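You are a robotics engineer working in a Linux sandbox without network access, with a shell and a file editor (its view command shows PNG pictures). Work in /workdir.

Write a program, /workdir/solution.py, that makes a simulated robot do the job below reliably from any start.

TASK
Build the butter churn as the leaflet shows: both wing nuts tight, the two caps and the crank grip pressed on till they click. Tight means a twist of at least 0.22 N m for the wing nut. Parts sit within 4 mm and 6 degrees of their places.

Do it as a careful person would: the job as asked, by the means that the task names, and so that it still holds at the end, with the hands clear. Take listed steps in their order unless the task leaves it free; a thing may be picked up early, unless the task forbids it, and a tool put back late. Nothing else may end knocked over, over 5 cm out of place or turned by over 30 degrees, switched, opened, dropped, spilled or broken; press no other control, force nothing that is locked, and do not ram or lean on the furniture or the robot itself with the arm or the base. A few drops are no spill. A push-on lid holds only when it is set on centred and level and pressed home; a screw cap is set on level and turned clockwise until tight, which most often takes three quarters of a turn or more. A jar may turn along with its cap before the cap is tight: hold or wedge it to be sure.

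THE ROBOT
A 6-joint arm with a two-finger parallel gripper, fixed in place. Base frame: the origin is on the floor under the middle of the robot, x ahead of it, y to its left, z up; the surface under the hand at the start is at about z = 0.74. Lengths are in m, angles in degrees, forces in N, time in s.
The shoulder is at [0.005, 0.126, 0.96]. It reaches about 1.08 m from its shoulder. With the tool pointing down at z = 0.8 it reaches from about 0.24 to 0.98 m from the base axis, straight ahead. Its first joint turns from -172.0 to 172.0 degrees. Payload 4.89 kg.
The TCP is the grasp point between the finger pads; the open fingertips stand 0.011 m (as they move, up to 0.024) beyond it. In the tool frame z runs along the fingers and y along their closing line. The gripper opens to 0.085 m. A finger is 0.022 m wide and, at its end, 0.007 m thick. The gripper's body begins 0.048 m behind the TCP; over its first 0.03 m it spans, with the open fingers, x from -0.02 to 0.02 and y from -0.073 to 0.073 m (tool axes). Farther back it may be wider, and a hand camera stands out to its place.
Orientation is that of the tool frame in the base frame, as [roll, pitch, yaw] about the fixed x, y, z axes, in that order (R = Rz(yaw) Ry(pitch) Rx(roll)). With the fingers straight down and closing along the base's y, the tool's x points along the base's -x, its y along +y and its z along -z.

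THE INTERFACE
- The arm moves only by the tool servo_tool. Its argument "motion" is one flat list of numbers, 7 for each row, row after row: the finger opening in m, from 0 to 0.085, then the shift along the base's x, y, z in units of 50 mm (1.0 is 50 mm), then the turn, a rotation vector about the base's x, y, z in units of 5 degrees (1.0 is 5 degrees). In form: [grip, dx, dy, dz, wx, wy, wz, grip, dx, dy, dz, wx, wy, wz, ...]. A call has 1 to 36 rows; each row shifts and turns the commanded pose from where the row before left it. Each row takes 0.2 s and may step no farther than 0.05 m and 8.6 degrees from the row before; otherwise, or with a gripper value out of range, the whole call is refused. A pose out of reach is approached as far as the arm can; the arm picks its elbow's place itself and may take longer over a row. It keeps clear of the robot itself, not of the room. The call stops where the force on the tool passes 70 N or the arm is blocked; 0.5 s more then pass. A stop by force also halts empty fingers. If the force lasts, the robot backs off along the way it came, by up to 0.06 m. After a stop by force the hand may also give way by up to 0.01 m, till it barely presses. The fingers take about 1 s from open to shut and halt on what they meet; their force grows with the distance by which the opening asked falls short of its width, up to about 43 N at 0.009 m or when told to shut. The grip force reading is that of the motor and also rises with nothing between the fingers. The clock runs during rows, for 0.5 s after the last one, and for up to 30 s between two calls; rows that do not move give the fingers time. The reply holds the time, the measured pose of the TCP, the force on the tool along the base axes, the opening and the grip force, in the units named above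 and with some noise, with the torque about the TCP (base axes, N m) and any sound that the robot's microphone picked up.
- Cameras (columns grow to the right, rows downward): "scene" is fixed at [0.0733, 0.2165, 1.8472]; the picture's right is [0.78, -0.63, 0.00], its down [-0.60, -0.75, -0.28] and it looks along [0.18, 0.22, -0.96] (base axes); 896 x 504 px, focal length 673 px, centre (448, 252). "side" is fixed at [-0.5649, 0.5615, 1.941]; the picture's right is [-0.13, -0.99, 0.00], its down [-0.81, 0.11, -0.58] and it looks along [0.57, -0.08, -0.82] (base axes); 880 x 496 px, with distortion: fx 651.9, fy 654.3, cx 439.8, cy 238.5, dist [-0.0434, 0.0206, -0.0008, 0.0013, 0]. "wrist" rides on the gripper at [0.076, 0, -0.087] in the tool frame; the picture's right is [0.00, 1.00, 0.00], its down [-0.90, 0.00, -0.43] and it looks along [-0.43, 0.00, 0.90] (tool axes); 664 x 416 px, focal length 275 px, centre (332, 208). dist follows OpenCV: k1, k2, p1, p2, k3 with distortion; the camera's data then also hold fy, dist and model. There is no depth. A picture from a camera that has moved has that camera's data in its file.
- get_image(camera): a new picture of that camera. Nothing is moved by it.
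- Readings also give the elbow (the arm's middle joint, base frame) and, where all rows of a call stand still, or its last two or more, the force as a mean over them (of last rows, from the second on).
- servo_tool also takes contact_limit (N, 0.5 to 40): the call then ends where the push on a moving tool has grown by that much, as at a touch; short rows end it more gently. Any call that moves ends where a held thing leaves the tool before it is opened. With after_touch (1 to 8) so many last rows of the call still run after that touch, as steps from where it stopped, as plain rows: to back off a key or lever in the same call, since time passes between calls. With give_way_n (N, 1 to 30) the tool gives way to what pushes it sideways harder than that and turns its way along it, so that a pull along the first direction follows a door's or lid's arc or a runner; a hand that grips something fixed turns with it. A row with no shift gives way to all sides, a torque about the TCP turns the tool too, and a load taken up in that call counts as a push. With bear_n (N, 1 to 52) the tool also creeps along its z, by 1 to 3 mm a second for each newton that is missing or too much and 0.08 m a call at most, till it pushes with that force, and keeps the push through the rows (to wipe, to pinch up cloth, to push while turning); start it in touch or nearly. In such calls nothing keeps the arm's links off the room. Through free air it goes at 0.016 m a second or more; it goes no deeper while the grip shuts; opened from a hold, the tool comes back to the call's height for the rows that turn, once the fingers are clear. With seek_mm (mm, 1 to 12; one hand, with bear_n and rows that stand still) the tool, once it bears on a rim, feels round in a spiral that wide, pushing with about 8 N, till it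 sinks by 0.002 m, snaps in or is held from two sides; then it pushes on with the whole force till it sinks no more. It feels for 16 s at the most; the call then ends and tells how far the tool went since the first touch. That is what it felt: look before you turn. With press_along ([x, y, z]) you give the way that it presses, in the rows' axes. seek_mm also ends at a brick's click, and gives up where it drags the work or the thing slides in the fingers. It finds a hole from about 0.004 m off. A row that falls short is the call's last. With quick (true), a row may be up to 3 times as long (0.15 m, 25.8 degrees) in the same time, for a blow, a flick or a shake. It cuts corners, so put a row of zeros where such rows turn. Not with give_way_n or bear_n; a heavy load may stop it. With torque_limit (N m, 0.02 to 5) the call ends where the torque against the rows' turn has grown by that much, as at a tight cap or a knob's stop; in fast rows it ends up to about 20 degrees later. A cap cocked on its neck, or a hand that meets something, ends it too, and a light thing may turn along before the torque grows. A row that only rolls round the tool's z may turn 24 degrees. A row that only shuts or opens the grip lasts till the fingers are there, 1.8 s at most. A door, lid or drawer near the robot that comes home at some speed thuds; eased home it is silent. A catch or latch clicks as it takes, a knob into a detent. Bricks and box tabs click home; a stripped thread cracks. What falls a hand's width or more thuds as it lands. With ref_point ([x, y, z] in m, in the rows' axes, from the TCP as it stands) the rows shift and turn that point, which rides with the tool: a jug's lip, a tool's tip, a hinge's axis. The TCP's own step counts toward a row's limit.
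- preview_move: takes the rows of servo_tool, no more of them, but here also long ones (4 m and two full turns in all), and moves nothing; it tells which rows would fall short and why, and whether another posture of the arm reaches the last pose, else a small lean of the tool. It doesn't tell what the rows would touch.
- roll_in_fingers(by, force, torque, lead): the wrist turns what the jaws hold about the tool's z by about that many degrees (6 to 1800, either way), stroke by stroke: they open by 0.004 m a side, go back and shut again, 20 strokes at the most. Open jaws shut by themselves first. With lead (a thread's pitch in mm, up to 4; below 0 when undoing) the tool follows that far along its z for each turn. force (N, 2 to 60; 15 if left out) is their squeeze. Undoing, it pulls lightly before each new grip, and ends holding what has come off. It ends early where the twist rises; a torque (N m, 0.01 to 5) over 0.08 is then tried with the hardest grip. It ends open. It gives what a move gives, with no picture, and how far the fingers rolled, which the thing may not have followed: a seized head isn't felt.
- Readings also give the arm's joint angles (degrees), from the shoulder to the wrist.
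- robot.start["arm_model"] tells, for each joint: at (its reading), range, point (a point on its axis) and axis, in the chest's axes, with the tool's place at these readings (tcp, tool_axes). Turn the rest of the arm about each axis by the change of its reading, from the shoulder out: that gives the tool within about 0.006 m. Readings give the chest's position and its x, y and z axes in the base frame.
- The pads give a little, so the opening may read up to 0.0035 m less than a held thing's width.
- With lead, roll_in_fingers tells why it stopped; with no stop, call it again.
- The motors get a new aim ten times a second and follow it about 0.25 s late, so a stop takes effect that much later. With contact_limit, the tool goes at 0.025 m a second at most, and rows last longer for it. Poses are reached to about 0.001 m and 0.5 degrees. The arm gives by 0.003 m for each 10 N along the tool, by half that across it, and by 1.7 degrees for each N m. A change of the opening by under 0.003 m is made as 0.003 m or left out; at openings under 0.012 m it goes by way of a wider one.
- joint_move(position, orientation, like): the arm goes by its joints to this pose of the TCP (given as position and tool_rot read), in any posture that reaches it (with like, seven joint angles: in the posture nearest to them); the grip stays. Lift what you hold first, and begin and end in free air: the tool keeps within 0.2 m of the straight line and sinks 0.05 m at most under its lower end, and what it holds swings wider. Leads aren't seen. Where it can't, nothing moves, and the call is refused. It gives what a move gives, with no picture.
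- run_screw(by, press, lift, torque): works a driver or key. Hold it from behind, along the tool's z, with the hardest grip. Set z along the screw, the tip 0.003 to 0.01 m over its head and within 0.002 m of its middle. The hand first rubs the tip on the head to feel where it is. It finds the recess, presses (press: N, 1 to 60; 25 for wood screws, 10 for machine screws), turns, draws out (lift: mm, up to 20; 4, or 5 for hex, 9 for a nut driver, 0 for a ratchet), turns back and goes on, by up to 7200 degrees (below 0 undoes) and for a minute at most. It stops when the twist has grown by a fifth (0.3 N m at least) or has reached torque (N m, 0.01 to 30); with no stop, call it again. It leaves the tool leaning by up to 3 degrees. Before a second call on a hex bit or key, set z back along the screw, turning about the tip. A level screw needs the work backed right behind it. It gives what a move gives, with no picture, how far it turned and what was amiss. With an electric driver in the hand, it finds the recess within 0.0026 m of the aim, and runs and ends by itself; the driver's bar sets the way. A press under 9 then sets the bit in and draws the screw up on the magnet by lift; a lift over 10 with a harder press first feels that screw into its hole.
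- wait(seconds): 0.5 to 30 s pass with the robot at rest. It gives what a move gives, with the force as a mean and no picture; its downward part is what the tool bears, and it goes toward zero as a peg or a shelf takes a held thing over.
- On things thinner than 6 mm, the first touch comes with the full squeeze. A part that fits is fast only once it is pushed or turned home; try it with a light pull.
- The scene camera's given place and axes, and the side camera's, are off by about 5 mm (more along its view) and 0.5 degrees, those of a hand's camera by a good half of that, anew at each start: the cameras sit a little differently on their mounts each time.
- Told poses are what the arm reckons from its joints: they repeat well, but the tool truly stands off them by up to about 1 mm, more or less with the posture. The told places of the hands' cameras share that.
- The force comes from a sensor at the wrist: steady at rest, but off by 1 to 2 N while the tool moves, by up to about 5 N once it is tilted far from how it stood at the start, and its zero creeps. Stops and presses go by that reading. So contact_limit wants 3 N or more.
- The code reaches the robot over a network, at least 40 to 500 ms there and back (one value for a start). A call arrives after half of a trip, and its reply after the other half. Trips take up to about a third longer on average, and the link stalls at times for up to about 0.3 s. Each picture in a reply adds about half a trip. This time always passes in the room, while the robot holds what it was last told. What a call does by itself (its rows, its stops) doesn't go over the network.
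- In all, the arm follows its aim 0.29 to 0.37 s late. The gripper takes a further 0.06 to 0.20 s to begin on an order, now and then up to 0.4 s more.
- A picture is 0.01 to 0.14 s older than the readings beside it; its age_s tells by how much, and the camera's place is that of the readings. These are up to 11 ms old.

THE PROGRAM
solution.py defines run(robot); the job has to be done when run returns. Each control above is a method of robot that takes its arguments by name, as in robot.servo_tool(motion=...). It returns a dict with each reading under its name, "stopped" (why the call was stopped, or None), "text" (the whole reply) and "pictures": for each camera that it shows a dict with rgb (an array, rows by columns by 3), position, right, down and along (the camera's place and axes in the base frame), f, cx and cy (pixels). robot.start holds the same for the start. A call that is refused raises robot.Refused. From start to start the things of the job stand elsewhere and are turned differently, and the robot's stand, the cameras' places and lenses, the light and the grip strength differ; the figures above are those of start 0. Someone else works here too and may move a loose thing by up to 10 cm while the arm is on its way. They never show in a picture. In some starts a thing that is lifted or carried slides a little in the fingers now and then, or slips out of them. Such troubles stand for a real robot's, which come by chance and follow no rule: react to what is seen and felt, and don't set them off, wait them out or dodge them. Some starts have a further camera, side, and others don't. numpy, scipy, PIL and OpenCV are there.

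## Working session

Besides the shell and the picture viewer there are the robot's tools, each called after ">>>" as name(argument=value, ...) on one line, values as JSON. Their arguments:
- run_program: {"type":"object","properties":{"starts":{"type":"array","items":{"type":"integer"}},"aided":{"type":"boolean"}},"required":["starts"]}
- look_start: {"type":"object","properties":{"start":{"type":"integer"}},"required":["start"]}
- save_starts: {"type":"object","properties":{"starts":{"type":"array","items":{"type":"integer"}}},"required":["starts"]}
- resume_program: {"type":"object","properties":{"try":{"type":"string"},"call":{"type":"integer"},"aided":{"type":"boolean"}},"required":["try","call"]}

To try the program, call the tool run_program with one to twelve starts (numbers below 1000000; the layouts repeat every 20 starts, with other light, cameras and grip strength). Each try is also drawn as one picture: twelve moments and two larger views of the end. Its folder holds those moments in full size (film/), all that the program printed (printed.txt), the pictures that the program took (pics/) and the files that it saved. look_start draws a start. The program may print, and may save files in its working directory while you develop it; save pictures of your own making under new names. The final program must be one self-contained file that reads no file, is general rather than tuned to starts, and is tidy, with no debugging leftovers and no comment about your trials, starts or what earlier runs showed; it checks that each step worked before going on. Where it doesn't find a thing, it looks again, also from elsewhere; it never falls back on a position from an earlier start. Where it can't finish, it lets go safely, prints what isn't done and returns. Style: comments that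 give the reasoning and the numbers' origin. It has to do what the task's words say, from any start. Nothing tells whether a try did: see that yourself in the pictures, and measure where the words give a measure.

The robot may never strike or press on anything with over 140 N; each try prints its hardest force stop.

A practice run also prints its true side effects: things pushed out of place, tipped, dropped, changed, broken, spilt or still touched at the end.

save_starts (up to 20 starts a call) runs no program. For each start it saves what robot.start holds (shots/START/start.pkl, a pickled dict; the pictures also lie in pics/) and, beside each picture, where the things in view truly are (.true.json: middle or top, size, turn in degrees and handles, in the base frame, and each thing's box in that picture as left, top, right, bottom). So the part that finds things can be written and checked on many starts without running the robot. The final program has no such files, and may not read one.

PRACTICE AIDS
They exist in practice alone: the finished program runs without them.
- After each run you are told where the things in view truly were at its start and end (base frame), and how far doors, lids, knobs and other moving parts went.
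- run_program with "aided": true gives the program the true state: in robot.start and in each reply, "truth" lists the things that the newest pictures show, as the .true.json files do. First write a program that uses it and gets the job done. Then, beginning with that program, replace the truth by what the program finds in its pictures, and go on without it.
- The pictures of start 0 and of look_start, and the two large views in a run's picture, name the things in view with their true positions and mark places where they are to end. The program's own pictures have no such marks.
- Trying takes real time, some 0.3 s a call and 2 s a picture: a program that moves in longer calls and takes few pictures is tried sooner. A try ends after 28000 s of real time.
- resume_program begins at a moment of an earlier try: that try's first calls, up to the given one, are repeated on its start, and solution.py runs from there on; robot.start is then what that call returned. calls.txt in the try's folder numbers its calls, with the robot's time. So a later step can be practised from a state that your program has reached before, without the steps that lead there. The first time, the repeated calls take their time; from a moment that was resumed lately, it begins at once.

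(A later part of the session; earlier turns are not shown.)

View /workdir/dev/v.png

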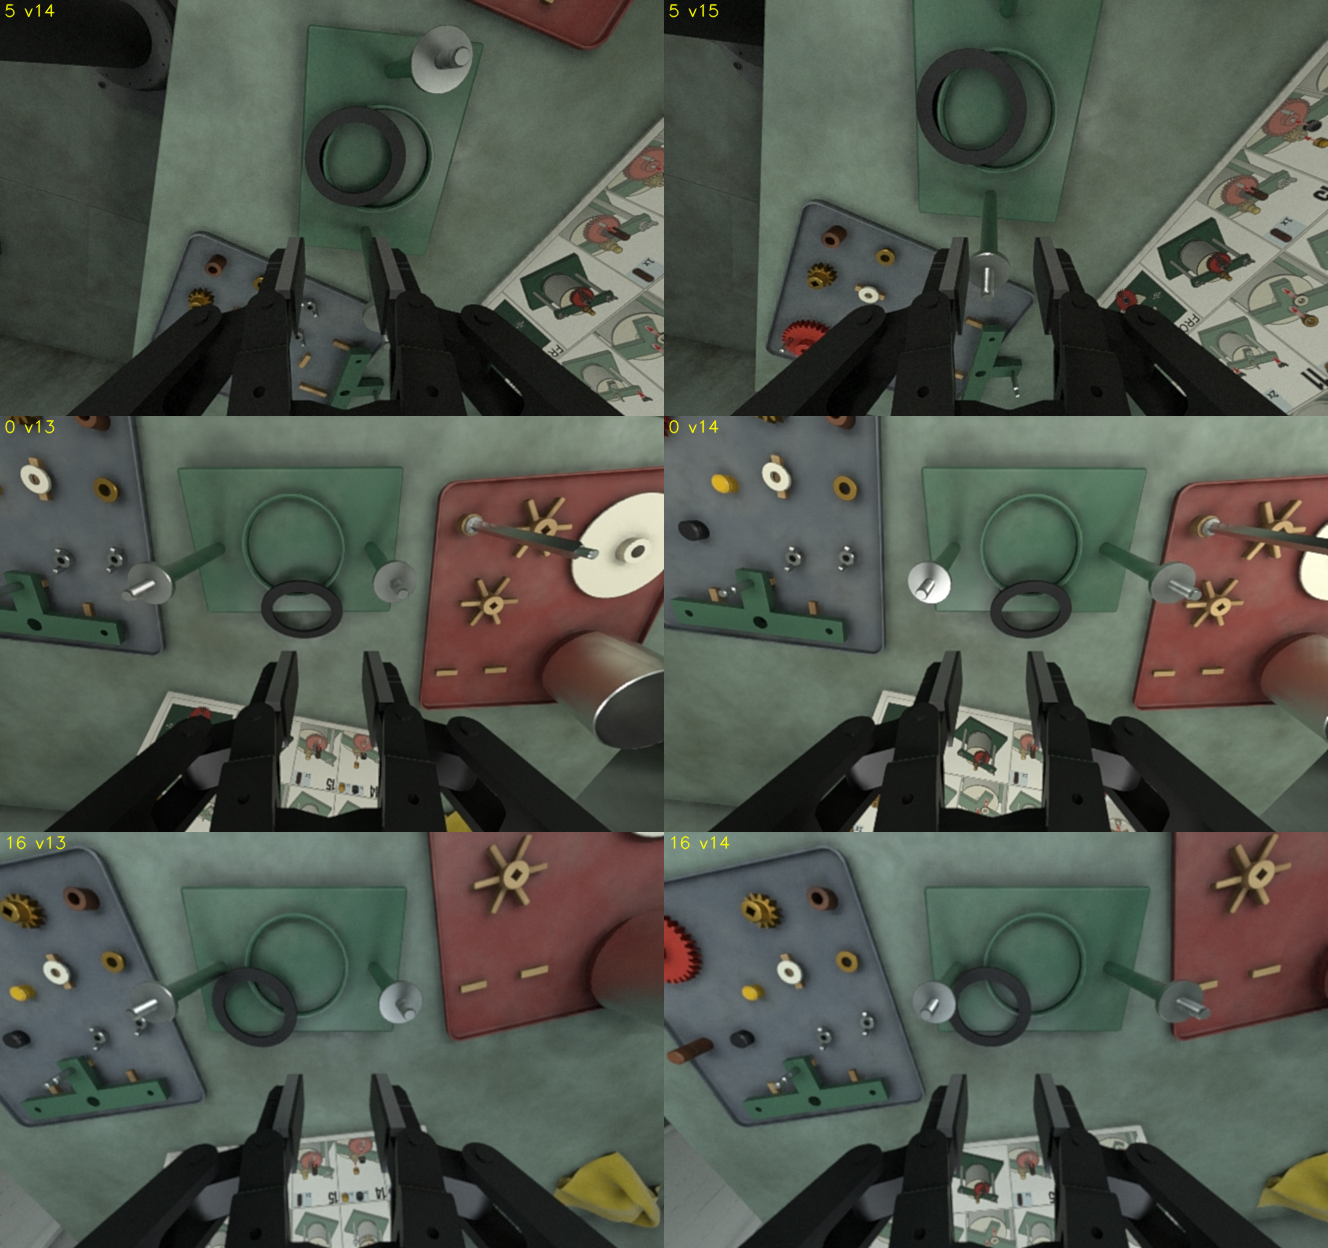

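```bash
cd /workdir; wc -l src/*.py; cat src/6_job.py
```

```text
   68 src/1_geometry.py
  171 src/2_shapes.py
  277 src/3_vision.py
  145 src/4_arm.py
  212 src/5_bench.py
  600 src/6_job.py
 1473 total
# --------------------------------------------------------------------------------------------- job

def at_headings(headings):
    return [at(yaw=heading) for heading in headings]


def by_wall(radius, lean=0):
    """Holds with one finger inside a ring's wall and one outside. A hand that leans back reaches farther."""
    return [hold @ frame((0, -radius, 0), (0, -lean, 0)) for hold in at_headings(range(0, 360, 15))]


ANY_WAY = at_headings(range(0, 360, 15))
ON_FLATS = at_headings(np.arange(22.5, 360, 45))   # hubs feel eight-sided, and turn if taken off their flats


class Step:
    """One part's way from the tray to its seat.

    seat:    the part it ends on, and where its origin then is in that part's frame
    peg:     likewise for what its underside meets first on the way down
    width:   what the pads close on
    tips:    the fingertips' height above the part's underside
    holds:   the poses in which the hand may take it, in the part's frame and but for their height
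    heading: the hand's best heading at the seat, in the stand's frame (90 is away from the robot)
    play:    how well it has to be lined up with its peg
    rest:    how far above its seat it stops until it is pressed or screwed home
    """

    def __init__(self, shape, seat, peg, width, tips, holds=ANY_WAY, heading=90, play=0.35, rest=0.0):
        self.shape, self.seat, self.peg, self.width, self.tips = shape, seat, peg, width, tips
        self.holds, self.heading, self.play, self.rest = holds, heading, play, rest


SHAFT_TIP = (SHAFT, (0, 0, 173))
AXLE_TIP = (BRIDGE, (0, AXLE_Y, 50))
RING_TOP = (STAND, (0, 0, 36))
# The leaflet's order. Headings 5 and 35 take the hand past the posts; 160 leaves the wrist room to turn a nut.
STEPS = [
    Step(SEAT, (STAND, (0, 0, 24)), RING_TOP, 15, -4, by_wall(42.9), heading=5, play=0.8),
    Step(POT, (STAND, (0, 0, 29)), RING_TOP, 4, 75, by_wall(56.5) + by_wall(56.5, 20), heading=35, play=0.6),
    Step(SHAFT, (POT, (0, 0, 3.5)), (POT, (0, 0, 17.3)), 8, 128, at_headings((45, 135, 225, 315)), heading=45),
    Step(DASHER, (POT, (0, 0, 25)), SHAFT_TIP, 23, 13, ON_FLATS),
    Step(SPACER, (POT, (0, 0, 45)), SHAFT_TIP, 22, 10),
    Step(DASHER, (POT, (0, 0, 65)), SHAFT_TIP, 23, 13, ON_FLATS),
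    Step(LID, (POT, (0, 0, 99)), SHAFT_TIP, 28.5, 12),
    Step(BRIDGE, (STAND, (0, 0, 156)), (STAND, (0, 0, 206)), 32, 2,   # the shaft is the first it meets
         [at(x, yaw=heading) for x in (-30, 30) for heading in (0, 180)]),
    Step(WASHER, (BRIDGE, (0, AXLE_Y, 12)), AXLE_TIP, 26, -4),
    Step(BUSH, (BRIDGE, (0, 0, 4)), SHAFT_TIP, 23, 7.5, rest=7),
    *(Step(NUT, (STAND, (x, 0, 168)), (STAND, (x, 0, 179.5)), 17, 3, at_headings((-22.5, 157.5)), heading=160, rest=7.2)
      for x in (POST_X, -POST_X)),
    Step(GEAR, (BRIDGE, (0, 0, 16)), SHAFT_TIP, 19, 13.5, ON_FLATS),
    Step(WHEEL, (BRIDGE, (0, AXLE_Y, 16)), AXLE_TIP, 26, 13.5, ON_FLATS),
    Step(AXLE_CAP, (BRIDGE, (0, AXLE_Y, 40)), AXLE_TIP, 22, 3, rest=1.8),
    Step(SHAFT_CAP, (SHAFT, (0, 0, 163.5)), SHAFT_TIP, 17, 3, rest=1.3),
    Step(GRIP, (WHEEL, (0, CRANK_Y, 12)), (WHEEL, (0, CRANK_Y, 34.3)), 19, 17, rest=1.8),
]
CLICKING = (AXLE_CAP, SHAFT_CAP, GRIP)
TIGHT = 0.38       # N m: the 0.22 asked for, plus the thread's own drag (0.03) and the reading's scatter (0.13)
STROKE_END = 110   # the last joint's angle at which a stroke on a nut ends, 60 short of its stop
PAST_WINGS = 46    # the opening at which the fingers turn freely round a nut's wings (span 33)
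RISING_FORCES = (10, 17, 24, 31, 38, 45, 52, 52)   # push fits take 5 to 45 N; the robot presses with 52 at most


def hand_points(opening):
    """Points all over the hand, its camera behind and the box on its front, in the hand frame."""
    blocks = [*hand_blocks(opening), *np.array([[(-105, -20, 60), (-20, 20, 70)], [(-40, -40, 80), (40, 40, 85)],
                                                [(30, -22, 76), (58, 22, 80)]])]
    return np.vstack([np.stack(np.meshgrid(*(np.linspace(a, b, int((b - a) / 7) + 2) for a, b in zip(low, high))),
                               -1).reshape(-1, 3) for low, high in blocks])


def gaps(points, things):
    """How far each point stays from these things."""
    return np.min([thing.shape.clearance(apply(inv(thing.pose), points)) for thing in things], 0)


def clutter(hand, width, thing, view):
    """The share of the ground under the shutting fingers where the view shows a stick, a rim or another part."""
    top = TABLE + 12   # of the sticks
    if hand[2, 3] - finger_length(width) > top + 0.5:
        return 0.0
    ground = apply(hand, [(x, side * (width / 2 + y), top - hand[2, 3])
                          for x in range(-14, 15, 2) for y in range(1, 18, 2) for side in (-1, 1)])
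    into, pixels = inv(thing.pose), view.project(ground)
    bare = ~thing.shape.hides(apply(into, ground), apply(into, view.eye), 2.5)
    wood = likeness(sample(view.image, pixels), WOOD) > 0.6
    return np.mean(view.shows(pixels) * (bare * edginess(view, pixels) + wood)) / 2


class Job(Bench):
    """Takes the parts one by one and builds them in."""

    def __init__(self, robot):
        super().__init__(robot)
        self.taken_from = None       # where the part in the fingers stood
        self.grasp = None            # where the hand was as it took that part
        self.placed = None           # the present step's part, once it is let go on its seat
        self.tried_headings = []     # at which the fingers failed to get hold of the present part

    # ---- where things belong

    def built(self, shape):
        return next(thing for thing in self.things if thing.shape is shape and thing.built)

    def spot_on(self, where):
        """The level pose, turned like the stand, at a point given in a built part's frame."""
        shape, point = where
        return at(*apply(self.built(shape).pose, point), yaw_of(self.built(STAND).pose))

    def seat(self, step):
        """The part's pose on its seat. The wheel is turned so that a gap meets the gear's tooth."""
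        seat = self.spot_on(step.seat)
        if step.shape is WHEEL:
            off = wrap(yaw_of(self.built(GEAR).pose) - yaw_of(seat), PITCH[GEAR])
            return seat @ at(yaw=-off * PITCH[WHEEL] / PITCH[GEAR])
        return seat

    def seated_hand(self, step, in_hand):
        """The hand's pose with the part on its seat, in the turn that suits the hand best."""
        seat = self.seat(step)
        period = 5 if step.shape is NUT else step.shape.period or 5
        hands = [seat @ at(yaw=turn) @ inv(in_hand) for turn in np.arange(0, 360, period)]
        return min(hands, key=lambda hand: abs(wrap(yaw_of(hand) - yaw_of(seat) - step.heading)))

    # ---- looking

    def overlook(self, point, heading, radius=0.0, aside=0.0):
        """A picture from as straight above `point` as shows all within `radius` of it."""
        distance = max(130.0, 2 * radius)
        # The picture's edge is 11 degrees behind the vertical.
        back = max(radius + 8 - 0.19 * distance, 0)
        hand = at(*point, heading) @ at(-MOUNT[0, 3] - back, aside, distance - MOUNT[2, 3])
        hand[2, 3] = max(hand[2, 3], self.safe_height(hand, at(*point)))
        self.travel(within_reach(hand))
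        return self.arm.look()

    def measure(self, thing, views, spread, starts=(), **options):
        """Fits a thing anew, and keeps the result if the views do show it. Returns whether they do."""
        pose, share = best_fit(thing.shape, [thing.pose, *starts], views, spread, self.others(thing), **options)
        if share > SEEN:
            thing.pose = pose
        return share > SEEN

    def closed_on(self, step):
        """Whether the fingers stand at the part's width; the pads give by up to 3.5."""
        return abs(self.arm.width - step.width) < 3.5

    def holding(self, step):
        return self.held is not None and self.closed_on(step)

    def check_hold(self, step, view):
        """Measures the part in the fingers. Returns how far it has slid since it was last measured."""
        if not self.holding(step):
            raise Trouble("it is not in the fingers")
        shape, pads = step.shape, view.hand @ at(z=-18)
        # The pads fix its place across the closing line; along them it can slide and swing.
        pose, share = best_fit(shape, [view.hand @ self.in_hand], [view], (0.5, 0.3, 0.5, 0.7, 0.7, 2), pivot=pads)
        slides = [(0, drop, 0) for drop in np.arange(0, max(shape.height - step.tips, 10), 4.5)]
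        slid = [at(z=-drop) @ pads @ frame((x, 0, 0), (0, swing, 0)) @ at(z=18) @ self.in_hand
                for x, drop, swing in slides + [(3, 2, 0), (-3, 2, 0), (0, 0, 8), (0, 0, -8)]]
        other, other_share = best_fit(shape, with_turns(shape, slid), [view], (2, 0.5, 2, 1.5, 4, 3), pivot=pads,
                                      reaches=(8, 5, 3, 2, 2))
        if other_share > share + CLEARLY:
            pose, share = other, other_share
        if share < SEEN:
            return 0.0
        before, self.in_hand = self.in_hand, inv(view.hand) @ pose
        return norm((self.in_hand - before)[:3, 3])

    def find_stand_again(self):
        """Looks for the stand from above, with the large parts that are built on it and have gone with it."""
        stand, things = self.built(STAND), self.things
        large = [thing for thing in things if thing.built and thing.shape.radius > 45]
        churn = Shape("stand", max(thing.shape.period for thing in large),
                      *(slab.moved(inv(stand.pose) @ thing.pose) for thing in large for slab in thing.shape.slabs))
        self.things = [thing for thing in things if not thing.built]
        try:
            found = self.search(churn, stand.pose[:3, 3])[0].pose
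        finally:
            self.things = things
        turn = wrap(yaw_of(found) - yaw_of(stand.pose), churn.period)
        shift = at(*found[:2, 3], stand.pose[2, 3], yaw_of(stand.pose) + turn) @ inv(stand.pose)
        for thing in things:
            if thing.built:
                thing.pose = shift @ thing.pose

    # ---- picking up

    def choose_hold(self, step, thing, view=None):
        """The hand's pose in the part's frame: clear of the neighbours, camera towards the robot if it can be."""
        options = []
        for hold in step.holds:
            hold = at(z=step.tips + finger_length(step.width)) @ hold
            hand, seated = thing.pose @ hold, self.seated_hand(step, inv(hold))
            above = at(z=step.shape.height - step.tips + 6) @ hand
            if max(abs(wrist_roll(hand)), abs(wrist_roll(seated))) > 160 or norm(within_reach(above) - above) > 0.1:
                continue
            points = apply(hand, hand_points(step.width + 16))
            room, own = gaps(points, self.others(thing)), gaps(points, [thing])
            tried = sum(abs(wrap(yaw_of(hand) - heading, 180)) < 30 for heading in self.tried_headings)
            cluttered = clutter(hand, step.width, thing, view) if view else 0
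            sunk = max(TABLE + 4 - points[:, 2].min(), 0)   # at a part lying askew
            # In degrees of heading: a mm too close to a neighbour or the tray weighs 30, a point of the hand that
            # would touch 50, a mm of reach 0.5, 1 % of clutter 50, a degree of lean 20.
            cost = (abs(wrap(yaw_of(hand) - bearing(hand[:2, 3])))
                    + abs(wrap(yaw_of(seated) - yaw_of(self.built(STAND).pose) - step.heading))
                    + 30 * (max(10 - room.min(), 0) + sunk) + 50 * np.sum(room < 2) + 100 * max(1 - own.min(), 0)
                    + 0.5 * norm(hand[:2, 3]) + 5000 * cluttered + 20 * tilt_of(hold) + 200 * tried)
            options.append((cost, len(options), hold))
        if not options:
            raise Trouble("it lies out of reach")
        return min(options)[2]

    def spot_on_churn(self, shape, around):
        """Looks for a part that has fallen onto the stand or what is built on it, and so may lie at any height."""
        stand, known = self.built(STAND).pose, self.others()
        if shape is SHAFT or norm(around[:2] - stand[:2, 3]) > STAND.radius:   # the shaft stands only in a socket
            return None
        top = max(thing.pose[2, 3] + thing.shape.height for thing in known if thing.built)
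        views = [self.overlook((*around[:2], top), yaw_of(stand) + 90, shape.radius + 30, aside) for aside in (40, -40)]
        pose, score = max((identify(shape, pose, views, known) for floor in np.arange(TABLE + 24, top, 10)
                           for view in views for pose in scan(shape, view, floor, around, STAND.radius, count=1)),
                          key=lambda found: found[1])
        if score < SURE:
            return None
        self.things.append(Thing(shape, pose))
        return self.things[-1]

    def find(self, step):
        """The next loose part for this step, and a picture from just above it."""
        shape, around = step.shape, self.seat(step)[:3, 3]
        thing = next((thing for thing in self.things if thing.shape is shape and not thing.built), None)
        for _ in range(5):
            thing = thing or self.spot_on_churn(shape, around) or self.search(shape, around)[0]
            before, lean = thing.pose, 0.5 * (shape is BRIDGE)
            heading = yaw_of(before @ self.choose_hold(step, thing))
            view = self.overlook(apply(before, [0, 0, shape.height]), heading, shape.radius)
            near = leans(before, view) if shape is SHAFT else scan(shape, view, before[2, 3], before[:2, 3], 15, 1)
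            others, starts = self.others(thing), with_turns(shape, [before, *near])
            thing.pose, share = best_fit(shape, starts, [view], (2, 2, 0.3, lean, lean, 3), others)
            if share < SEEN:
                thing.pose, share = or_askew(shape, thing.pose, share, [view], others)
            if share < SEEN:
                print(f"The {shape.name} is no longer where it was.")
                self.things.remove(thing)
                thing, around = None, before[:3, 3]
            elif norm((thing.pose - before)[:3, 3]) < 8:   # else the picture is a slanted one, and is taken anew
                if shape in PITCH:
                    thing.pose = true_turn(shape, thing.pose, view)
                return thing, view
        raise Trouble("it can't be made out from close by")

    def pick(self, step):
        arm, shape = self.arm, step.shape
        thing, top_view = self.find(step)
        hold = self.choose_hold(step, thing, top_view)
        above = at(z=shape.height - step.tips + 6)
        arm.opening = step.width + 16
        self.travel(thing.pose @ above @ hold)
        view = arm.look()
        # Two views give its height too; it may have come off its stick.
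        lean, others = 2 * (shape is BRIDGE), self.others(thing)
        spread = np.array((2, 2, 2 * (shape is not SHAFT), lean, lean, 3 * (shape.period != ROUND)))
< truncated lines 273-335 >
...t) @ self.seated_hand(step, self.in_hand)
        if step.peg is SHAFT_TIP:   # the shaft's tip must stay 4 below the palm; the part slides down the rest
            goal[2, 3] = max(goal[2, 3], self.spot_on(SHAFT_TIP)[2, 3] - 44)
        # The fingertips must stay above the seat, and the outer one can't follow the rubber seat into the stand's ring.
        floor = self.spot_on(RING_TOP if step.shape is SEAT else step.seat)[2, 3]
        goal[2, 3] = max(goal[2, 3], floor + finger_length(step.width) + 0.7)
        if step.rest:               # it has to be felt to touch, so that it stands firmly
            goal[2, 3] -= 1.5
        # Straight down for the first 20 of the peg; only then over to the seat's own place and turn.
        down, over = (goal - arm.aim)[2, 3], (goal - arm.aim)[:2, 3]
        if down > -33:
            ways = [at(z=down)]
        elif norm(over) < 2.5:
            ways = [at(z=-27)]
        else:   # a leaning shaft is stood upright by its round tip, before the square meets the hole
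            ways = [at(z=-13), at(*over, -14), at(*over, -27)]
        # A part that catches stops 6 or more short. How far the shaft hangs below the fingers is the least sure.
        slack = 6 if step.shape is SHAFT else 4.5 if step.rest else 2.5
        for target in [way @ arm.aim for way in ways] + ([goal] if down <= -33 else []):
            for tries in range(-4 if step.shape in CLICKING else 0, 3):
                short = arm.feel(target, 5)
                if short < slack:
                    break
                if tries == 2 or not self.holding(step):
                    raise Trouble("it won't go onto its seat")
                if tries < 0:   # shaft and wheel turn at the lightest rub, so the part is first only set on anew
                    arm.settle(at(*0.5 * towards(90 * tries), short + 3) @ target, self.in_hand[:3, 3], step.play)
                else:
                    self.coax(step, sway=1 + tries)

    def coax(self, step, sway):
        """Bears on a part that has caught with about 5 N (1.7 deep), and circles and twists it by `sway`."""
        middle = at(*apply(self.arm.aim, self.in_hand[:3, 3]))
        twist = 3.5 * sway * (step.shape in PITCH)
        ways = [at(*sway * towards(angle), -1.7, twist * np.sin(np.radians(2 * angle))) for angle in range(0, 360, 30)]
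        ways += ways[::-1] + [at(z=-1.7)] * 2   # there and back, or the shaft is rolled round in its bush
        self.arm.run([middle @ way @ inv(middle) @ self.arm.aim for way in ways])

    def let_go(self, step):
        """Opens the hand. A nut is first started on its thread (1.25 a turn)."""
        arm = self.arm
        if step.shape is NUT:
            arm.run([at(z=-1) @ arm.aim] * 2)
            sink = (STROKE_END - wrist_roll(arm.aim)) / 360 * 1.25
            arm.roll(STROKE_END, 8, self.in_hand[:3, 3], sink, torque_limit=TIGHT)
        elif step.shape is GEAR:   # ever smaller swings leave shaft and dashers in the middle of their play
            middle = at(*apply(arm.aim, self.in_hand[:3, 3]))
            arm.move(*(middle @ at(yaw=turn) @ inv(middle) @ arm.aim for turn in (12, -10, 8, -6, 4, -2, 0)))
        self.count_as_placed(step)
        arm.set_opening(PAST_WINGS if step.shape is NUT else step.width + 10)
        self.rise()

    def count_as_placed(self, step):
        """From here on the part is taken to be on its seat, until that is checked."""
        self.placed, self.held = self.held, None
        self.placed.pose, self.placed.built = at(*self.seat(step)[:3, 3], yaw_of(self.arm.pose @ self.in_hand)), True

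    def take_back(self, reason):
        """The part that was let go is not on its seat after all, and is to be picked up anew."""
        self.placed.built, self.placed = False, None
        raise Trouble(reason)

    def screw_home(self, step):
        """Turns the nut on, half a turn for each grip, until the twist has grown by TIGHT. That takes six turns."""
        arm, nut, seat = self.arm, self.placed, self.seat(step)

        def stroke_start(hand):   # the nut can be gripped alike after each half turn
            return STROKE_END - 180 + wrap(wrist_roll(hand) - STROKE_END, 180)

        # The hand keeps its height; the arm gives easily by the 0.6 that the nut sinks in a stroke.
        hand = at(*seat[:2, 3], seat[2, 3] + step.tips + finger_length(step.width), yaw_of(nut.pose) - 22.5)
        hand = hand @ at(yaw=wrist_roll(hand) - stroke_start(hand))
        self.travel(hand)
        arm.settle(hand, (0, 0, 0), step.play)
        stops = 0
        for _ in range(20):
            arm.set_opening(step.width - 10)
            if self.closed_on(step):
                # A jolt may end a brisk stroke too; a tight nut also stops a short, slow one after it.
                end, pace = (wrist_roll(arm.aim) + 30, 2.5) if stops else (STROKE_END, 10)
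                arm.roll(end, pace, torque_limit=TIGHT)
            if not self.closed_on(step):
                self.find_wings(step)
                raise Trouble("the fingers have lost its hub")
            nut.pose, arm.opening = at(*seat[:3, 3], yaw_of(arm.pose) + 22.5), PAST_WINGS
            stops = stops + 1 if "torque grew" in arm.text else 0
            if stops == 2:
                arm.set_opening(PAST_WINGS)
                self.rise()
                return
            arm.roll(stroke_start(arm.aim), 21)
        nut.pose = at(z=step.rest) @ nut.pose
        self.take_back("it has not taken its thread")

    def find_wings(self, step):
        """Lets go and looks how the nut stands. While it is on its post it may be fast, and must not be pulled at."""
        seat = self.seat(step)
        self.arm.set_opening(PAST_WINGS)
        self.rise()
        view = self.overlook(apply(seat, [0, 0, NUT.height]), yaw_of(seat) + 90, NUT.radius)
        starts = [seat @ at(z=height, yaw=turn) for height in (0, step.rest) for turn in range(0, 180, 15)]
        if not self.measure(self.placed, [view], (1, 1, 2, 0, 0, 5), starts):
            self.take_back("it has come off its post")

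    def press(self, step, forces, clicks=np.inf):
        """Presses on a part with one force after the other, until `clicks` clicks have been heard in all.

        It takes the fingertips, for in the grip the part would slide at about 20 N. On the bush they stand
        astride the shaft's flats; on the crank grip they close towards the axle, so as not to drag the wheel round.
        Returns how far above its seat the part is then felt to be.
        """
        arm = self.arm
        arm.opening, heading = {BUSH: (12.5, 45), GRIP: (0, 180)}.get(step.shape, (0, 90))
        home = self.spot_on(step.seat) @ at(z=step.shape.height + finger_length(arm.opening), yaw=heading)
        arm.run([arm.aim])
        self.travel(at(z=step.rest + 6) @ home)
        arm.feel(at(z=step.rest - 2.5) @ home, 4)
        for force in forces:
            if arm.clicks >= clicks or (arm.pose - home)[2, 3] < -4:
                break
            arm.run([arm.aim] * 5, bear_n=force)
        proud = (arm.pose - home)[2, 3]
        arm.run([arm.aim] * 4, bear_n=1)
        # As the load leaves the fingers the robot may stop, taking it for a lost part; a plain run shrugs that off.
        arm.run([at(z=height) @ arm.aim for height in (6, 12, 12)])
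        self.rise()
        return proud

    def press_home(self, step):
        """The bush, which is silent, gets the full push; the others no more than it takes to make them click."""
        due = [other for other in STEPS[:STEPS.index(step) + 1] if other.shape in CLICKING]
        proud = self.press(step, RISING_FORCES, len(due)) if due else self.press(step, (30, 50, 50))
        if abs(proud) > 3:
            self.placed.pose = at(z=max(proud, 0)) @ self.placed.pose
            self.take_back("it was not felt to go home")
        for earlier in due[:-1]:   # one of them may have popped off again
            if self.arm.clicks < len(due):
                self.press(earlier, RISING_FORCES, len(due))

    def confirm(self, step):
        """Checks in two pictures that the part is on its seat, within the 4 mm and 6 degrees allowed."""
        shape, thing, views = step.shape, self.placed, [self.arm.look()]
        views.append(self.overlook(apply(thing.pose, [0, 0, shape.height]), yaw_of(self.arm.aim), shape.radius))
        seat = at(*self.seat(step)[:3, 3], yaw_of(thing.pose))
        # The dark gap round the rubber seat makes it look larger, and so higher, than it is.
        spread = (1, 1, 0.1, 0.3, 0.3, 0) if shape is SEAT else (1, 1, 0.5, 0.7, 0.7, 3)
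        heights = (0,) if shape is SEAT else (0, 8, 16)
        starts = leans(seat, views[1]) if shape is SHAFT else [at(z=height) @ seat for height in heights]
        # Deep in the pot a part is seen along the shaft, and looks much the same when it is taken to be 8 higher.
        options = {"lead": CLEARLY} if shape in (DASHER, SPACER) else {}
        pose, share = best_fit(shape, starts, views, spread, self.others(thing), **options)
        if share < SEEN:
            pose, share = best_fit(shape, starts, views[1:], spread, self.others(thing), **options)
        if share < SEEN:
            if not step.rest:   # one that was felt to go home is fast, and must not be pulled at
                self.things.remove(thing)
                self.take_back("it is not seen on its seat")
            return
        turned = shape is WHEEL and abs(wrap(yaw_of(true_turn(shape, pose, views[1])) - yaw_of(self.seat(step)))) > 5
        # The shaft may lean by 6 degrees in its socket, until the lid centres it.
        if turned or norm((pose - seat)[:3, 3]) > 3.5 or tilt_of(pose) > (8 if shape is SHAFT else 5):
            thing.pose = pose
            if step.rest:
                raise Trouble("it is not home yet")
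            self.take_back("it sits off its place")
        thing.pose = pose if shape is SHAFT else at(*pose[:2, 3], seat[2, 3], yaw_of(pose))

    def attempt(self, step):
        """Takes the part on from where the last attempt left it."""
        if not self.held and not self.placed:
            self.pick(step)
        if self.held:
            self.line_up(step)
            self.lower(step)
            self.let_go(step)
        if step.shape is NUT:
            self.screw_home(step)
        elif step.rest:
            self.press_home(step)
        if step.shape not in CLICKING:
            self.confirm(step)

    def put_back(self):
        """Sets the part in the fingers down where it was taken from."""
        arm, above = self.arm, at(z=30) @ self.grasp
        self.travel(above)
        arm.settle(above, (0, 0, 0), 0.6)
        arm.feel(self.grasp, 5)
        self.held.pose, self.held = self.taken_from, None
        arm.set_opening(arm.width + 12)
        self.rise()

    def recover(self, step):
        """After a trouble: lets the hand go free, and forgets a hold that it no longer has."""
        arm = self.arm
        arm.run([arm.aim] * 2)
        if self.held and not self.holding(step):
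            below = (arm.pose @ self.in_hand)[:2, 3]   # the robot stops as soon as a part leaves the fingers
            self.held.pose = at(*below - self.taken_from[:2, 3]) @ self.taken_from
            if norm(below - self.seat(step)[:2, 3]) < 10:
                self.count_as_placed(step)
            elif norm(below - self.built(STAND).pose[:2, 3]) < STAND.radius:   # there is no telling where it lies
                self.things.remove(self.held)
            self.held = None
        if not self.held:
            arm.set_opening(PAST_WINGS if step.shape is NUT else step.width + 16)
        arm.aim = arm.pose
        self.rise()

    def carry_out(self, step):
        self.placed, self.tried_headings = None, []
        for failures in range(6):
            try:
                if self.held and failures == 3:   # the hold itself may be at fault
                    self.put_back()
                return self.attempt(step)
            except Trouble as trouble:
                print(f"The {step.shape.name}: {trouble}.")
                self.recover(step)
        raise Trouble(f"the {step.shape.name} could not be built in")

    def set_crank(self):
        """Sees that wheel and gear still stand as the leaflet shows them, and if not turns them back by the grip."""
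        arm, step, gear, wheel = self.arm, STEPS[-1], self.built(GEAR), self.built(WHEEL)
        crank = Shape("crank", 360, *WHEEL.slabs[:2], *(slab.moved(at(*step.seat[1])) for slab in GRIP.slabs))
        others = [thing for thing in self.things if thing.shape not in (WHEEL, GRIP)]
        home, spread = at(*wheel.pose[:3, 3], yaw_of(self.built(STAND).pose)), (0.7, 0.7, 0.3, 0, 0, 3)
        for tries_left in range(3, -1, -1):
            view = self.overlook(apply(home, [0, 0, WHEEL.height]), yaw_of(home) + 90, WHEEL.radius)
            starts = [home @ at(yaw=turn) for turn in range(-20, 21, 4)]
            wheel.pose, share = best_fit(crank, starts, [view], spread, others)
            if share < SEEN:
                raise Trouble("the crank can't be made out")
            self.built(GRIP).pose = wheel.pose @ at(*step.seat[1])
            self.measure(gear, [view], spread, with_turns(GEAR, [gear.pose]))
            off = wrap(yaw_of(wheel.pose) - yaw_of(home))
            if abs(off) < 4 and abs(wrap(yaw_of(gear.pose) - yaw_of(home), PITCH[GEAR])) < 4.5:
                return
            if not tries_left:
                raise Trouble("the crank won't stay in the leaflet's position")
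            hand = self.built(GRIP).pose @ at(z=step.tips + finger_length(step.width), yaw=90)
            arm.opening = step.width + 16
            self.travel(hand)
            arm.set_opening(step.width - 4)
            # Rocking through the play centres the shaft, which lags the wheel by 7 degrees, and the gear (4.5).
            for turn in (7, -7, 4.5, 0):
                arm.move(wheel.pose @ at(yaw=turn - off) @ inv(wheel.pose) @ hand, pace=1)
            arm.set_opening(step.width + 10)
            self.rise()

    def withdraw(self):
        """Puts back what the hand still holds, and takes the hand clear."""
        if self.held:
            self.put_back()
        self.arm.lift(max(SURVEY_HEIGHT - self.arm.aim[2, 3], 0))


def run(robot):
    job, left = Job(robot), list(STEPS)
    try:
        job.take_stock()
        while left:
            job.carry_out(left[0])
            left.pop(0)
        job.set_crank()
        unheard = len(CLICKING) - job.arm.clicks
        print(f"All parts are on, but {unheard} of the push fits did not click." if unheard > 0
              else "The churn is built.")
    except Trouble as trouble:
        print(f"Given up: {trouble}. Not built in: {', '.join(step.shape.name for step in left) or 'nothing'}.")
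    try:
        job.withdraw()
    except Trouble as trouble:
        print(f"The hand could not be taken clear: {trouble}.")
```

```bash
cd /workdir; sed -n 262,340p src/6_job.py
```

```text
        # Two views give its height too; it may have come off its stick.
        lean, others = 2 * (shape is BRIDGE), self.others(thing)
        spread = np.array((2, 2, 2 * (shape is not SHAFT), lean, lean, 3 * (shape.period != ROUND)))
        starts = [at(z=-fall) @ thing.pose for fall in ((0, 8) if shape in ON_STICKS else (0,))]
        starts += [level(start) for start in starts if tilt_of(start) > 1 and shape is not SHAFT]
        pose, share = best_fit(shape, starts, [top_view, view], spread, others, reaches=(4, 3, 2, 2))
        pose, _ = or_askew(shape, pose, share, [top_view, view], others)
        # The new picture has to show it on its own, for it may have been moved since the first.
        if fit(shape, pose, [view], spread / 4, others, reaches=(2, 2))[1] < SEEN - 0.05:
            raise Trouble("it has moved")
        thing.pose, relean = pose, tilt_of(inv(thing.pose) @ pose)
        if relean > 4:   # the hand leans with the part, and so needs other room than it was chosen for
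            raise Trouble("it leans otherwise than it seemed")
        arm.settle(pose @ above @ hold, (0, 0, -20), 0.6)
        spare = max(-step.tips, 0)   # fingertips that are to reach below the part may meet the ground first
        self.tried_headings.append(yaw_of(arm.pose))
        if arm.feel(pose @ hold, 6, 4 + spare) > 2 + spare:
            raise Trouble("the fingers met something on their way down")
        if arm.stopped:   # they grow longer as they shut
            arm.run([at(z=1.2) @ arm.aim])
        arm.set_opening(step.width - 10)   # 9 short of its width gives the full squeeze
        self.held, self.in_hand, self.taken_from, self.grasp = thing, inv(arm.pose) @ pose, pose, arm.pose
        self.in_hand[1, 3] = inv(hold)[1, 3]   # the pads have centred it
        if not self.holding(step):
            raise Trouble("the fingers have missed it")
        self.tried_headings.pop()
        arm.lift(25, pace=10)
        self.check_hold(step, arm.look())

    # ---- building in

    def hover(self, step):
        """The hand's pose with the part 7 above its peg, and its square hole turned like the shaft."""
        peg = self.spot_on(step.peg)
        off = wrap(yaw_of(self.built(SHAFT).pose) - yaw_of(peg), 90) if step.shape in (DASHER, GEAR) else 0
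        return peg @ at(z=7, yaw=off) @ inv(self.spot_on(step.seat)) @ self.seated_hand(step, self.in_hand)

    def line_up(self, step):
        arm, host = self.arm, self.built(step.peg[0])
        # The shaft stands loose in its socket: its foot stays, but it leans and turns.
        spread = np.array({SHAFT: (0.3, 0.3, 0, 1.5, 1.5, 3),
                           WHEEL: (1, 1, 0.2, 0, 0, 1.3)}.get(host.shape, (1, 1, 0.2, 0, 0, 0.3)))
        free = host.shape is SHAFT and not any(thing.shape is LID and thing.built for thing in self.things)
        for attempt in range(2):
            peg, heading = self.spot_on(step.peg)[:3, 3], yaw_of(self.seated_hand(step, self.in_hand))
            if step.shape is BRIDGE:   # it would hide the stand from straight above, and its arm hides one side
                views = [self.overlook(peg, heading, POST_X + 10, -70 * self.in_hand[1, 1])]
            else:                      # a slanted view shows a free shaft's lean
                views = [self.overlook(peg, heading, aside=aside) for aside in ((40, 0) if free else (0,))]
            self.check_hold(step, views[-1])
            if self.measure(host, views, spread, leans(host.pose, views[-1]) if free else ()) or attempt:
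                break
            self.find_stand_again()
        for _ in range(3):
            self.travel(self.hover(step))
            view = arm.look()
            if self.check_hold(step, view) < 1.5:
                break
        # Part and peg in one picture: what is wrong with the camera is now wrong with both alike.
        host.pose, _ = fit(host.shape, host.pose, [view], spread / 4, self.others(host), reaches=(3, 2, 2))
        arm.settle(self.hover(step), self.in_hand[:3, 3], step.play)

    def lower(self, step):
        """Feels the part down onto its seat, or as far as the hand can follow it."""
        arm = self.arm
        goal = at(z=step.rest) @ self.seated_hand(step, self.in_hand)
        if step.peg is SHAFT_TIP:   # the shaft's tip must stay 4 below the palm; the part slides down the rest
            goal[2, 3] = max(goal[2, 3], self.spot_on(SHAFT_TIP)[2, 3] - 44)
        # The fingertips must stay above the seat, and the outer one can't follow the rubber seat into the stand's ring.
        floor = self.spot_on(RING_TOP if step.shape is SEAT else step.seat)[2, 3]
        goal[2, 3] = max(goal[2, 3], floor + finger_length(step.width) + 0.7)
        if step.rest:               # it has to be felt to touch, so that it stands firmly
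            goal[2, 3] -= 1.5
        # Straight down for the first 20 of the peg; only then over to the seat's own place and turn.
        down, over = (goal - arm.aim)[2, 3], (goal - arm.aim)[:2, 3]
        if down > -33:
            ways = [at(z=down)]
        elif norm(over) < 2.5:
            ways = [at(z=-27)]
```

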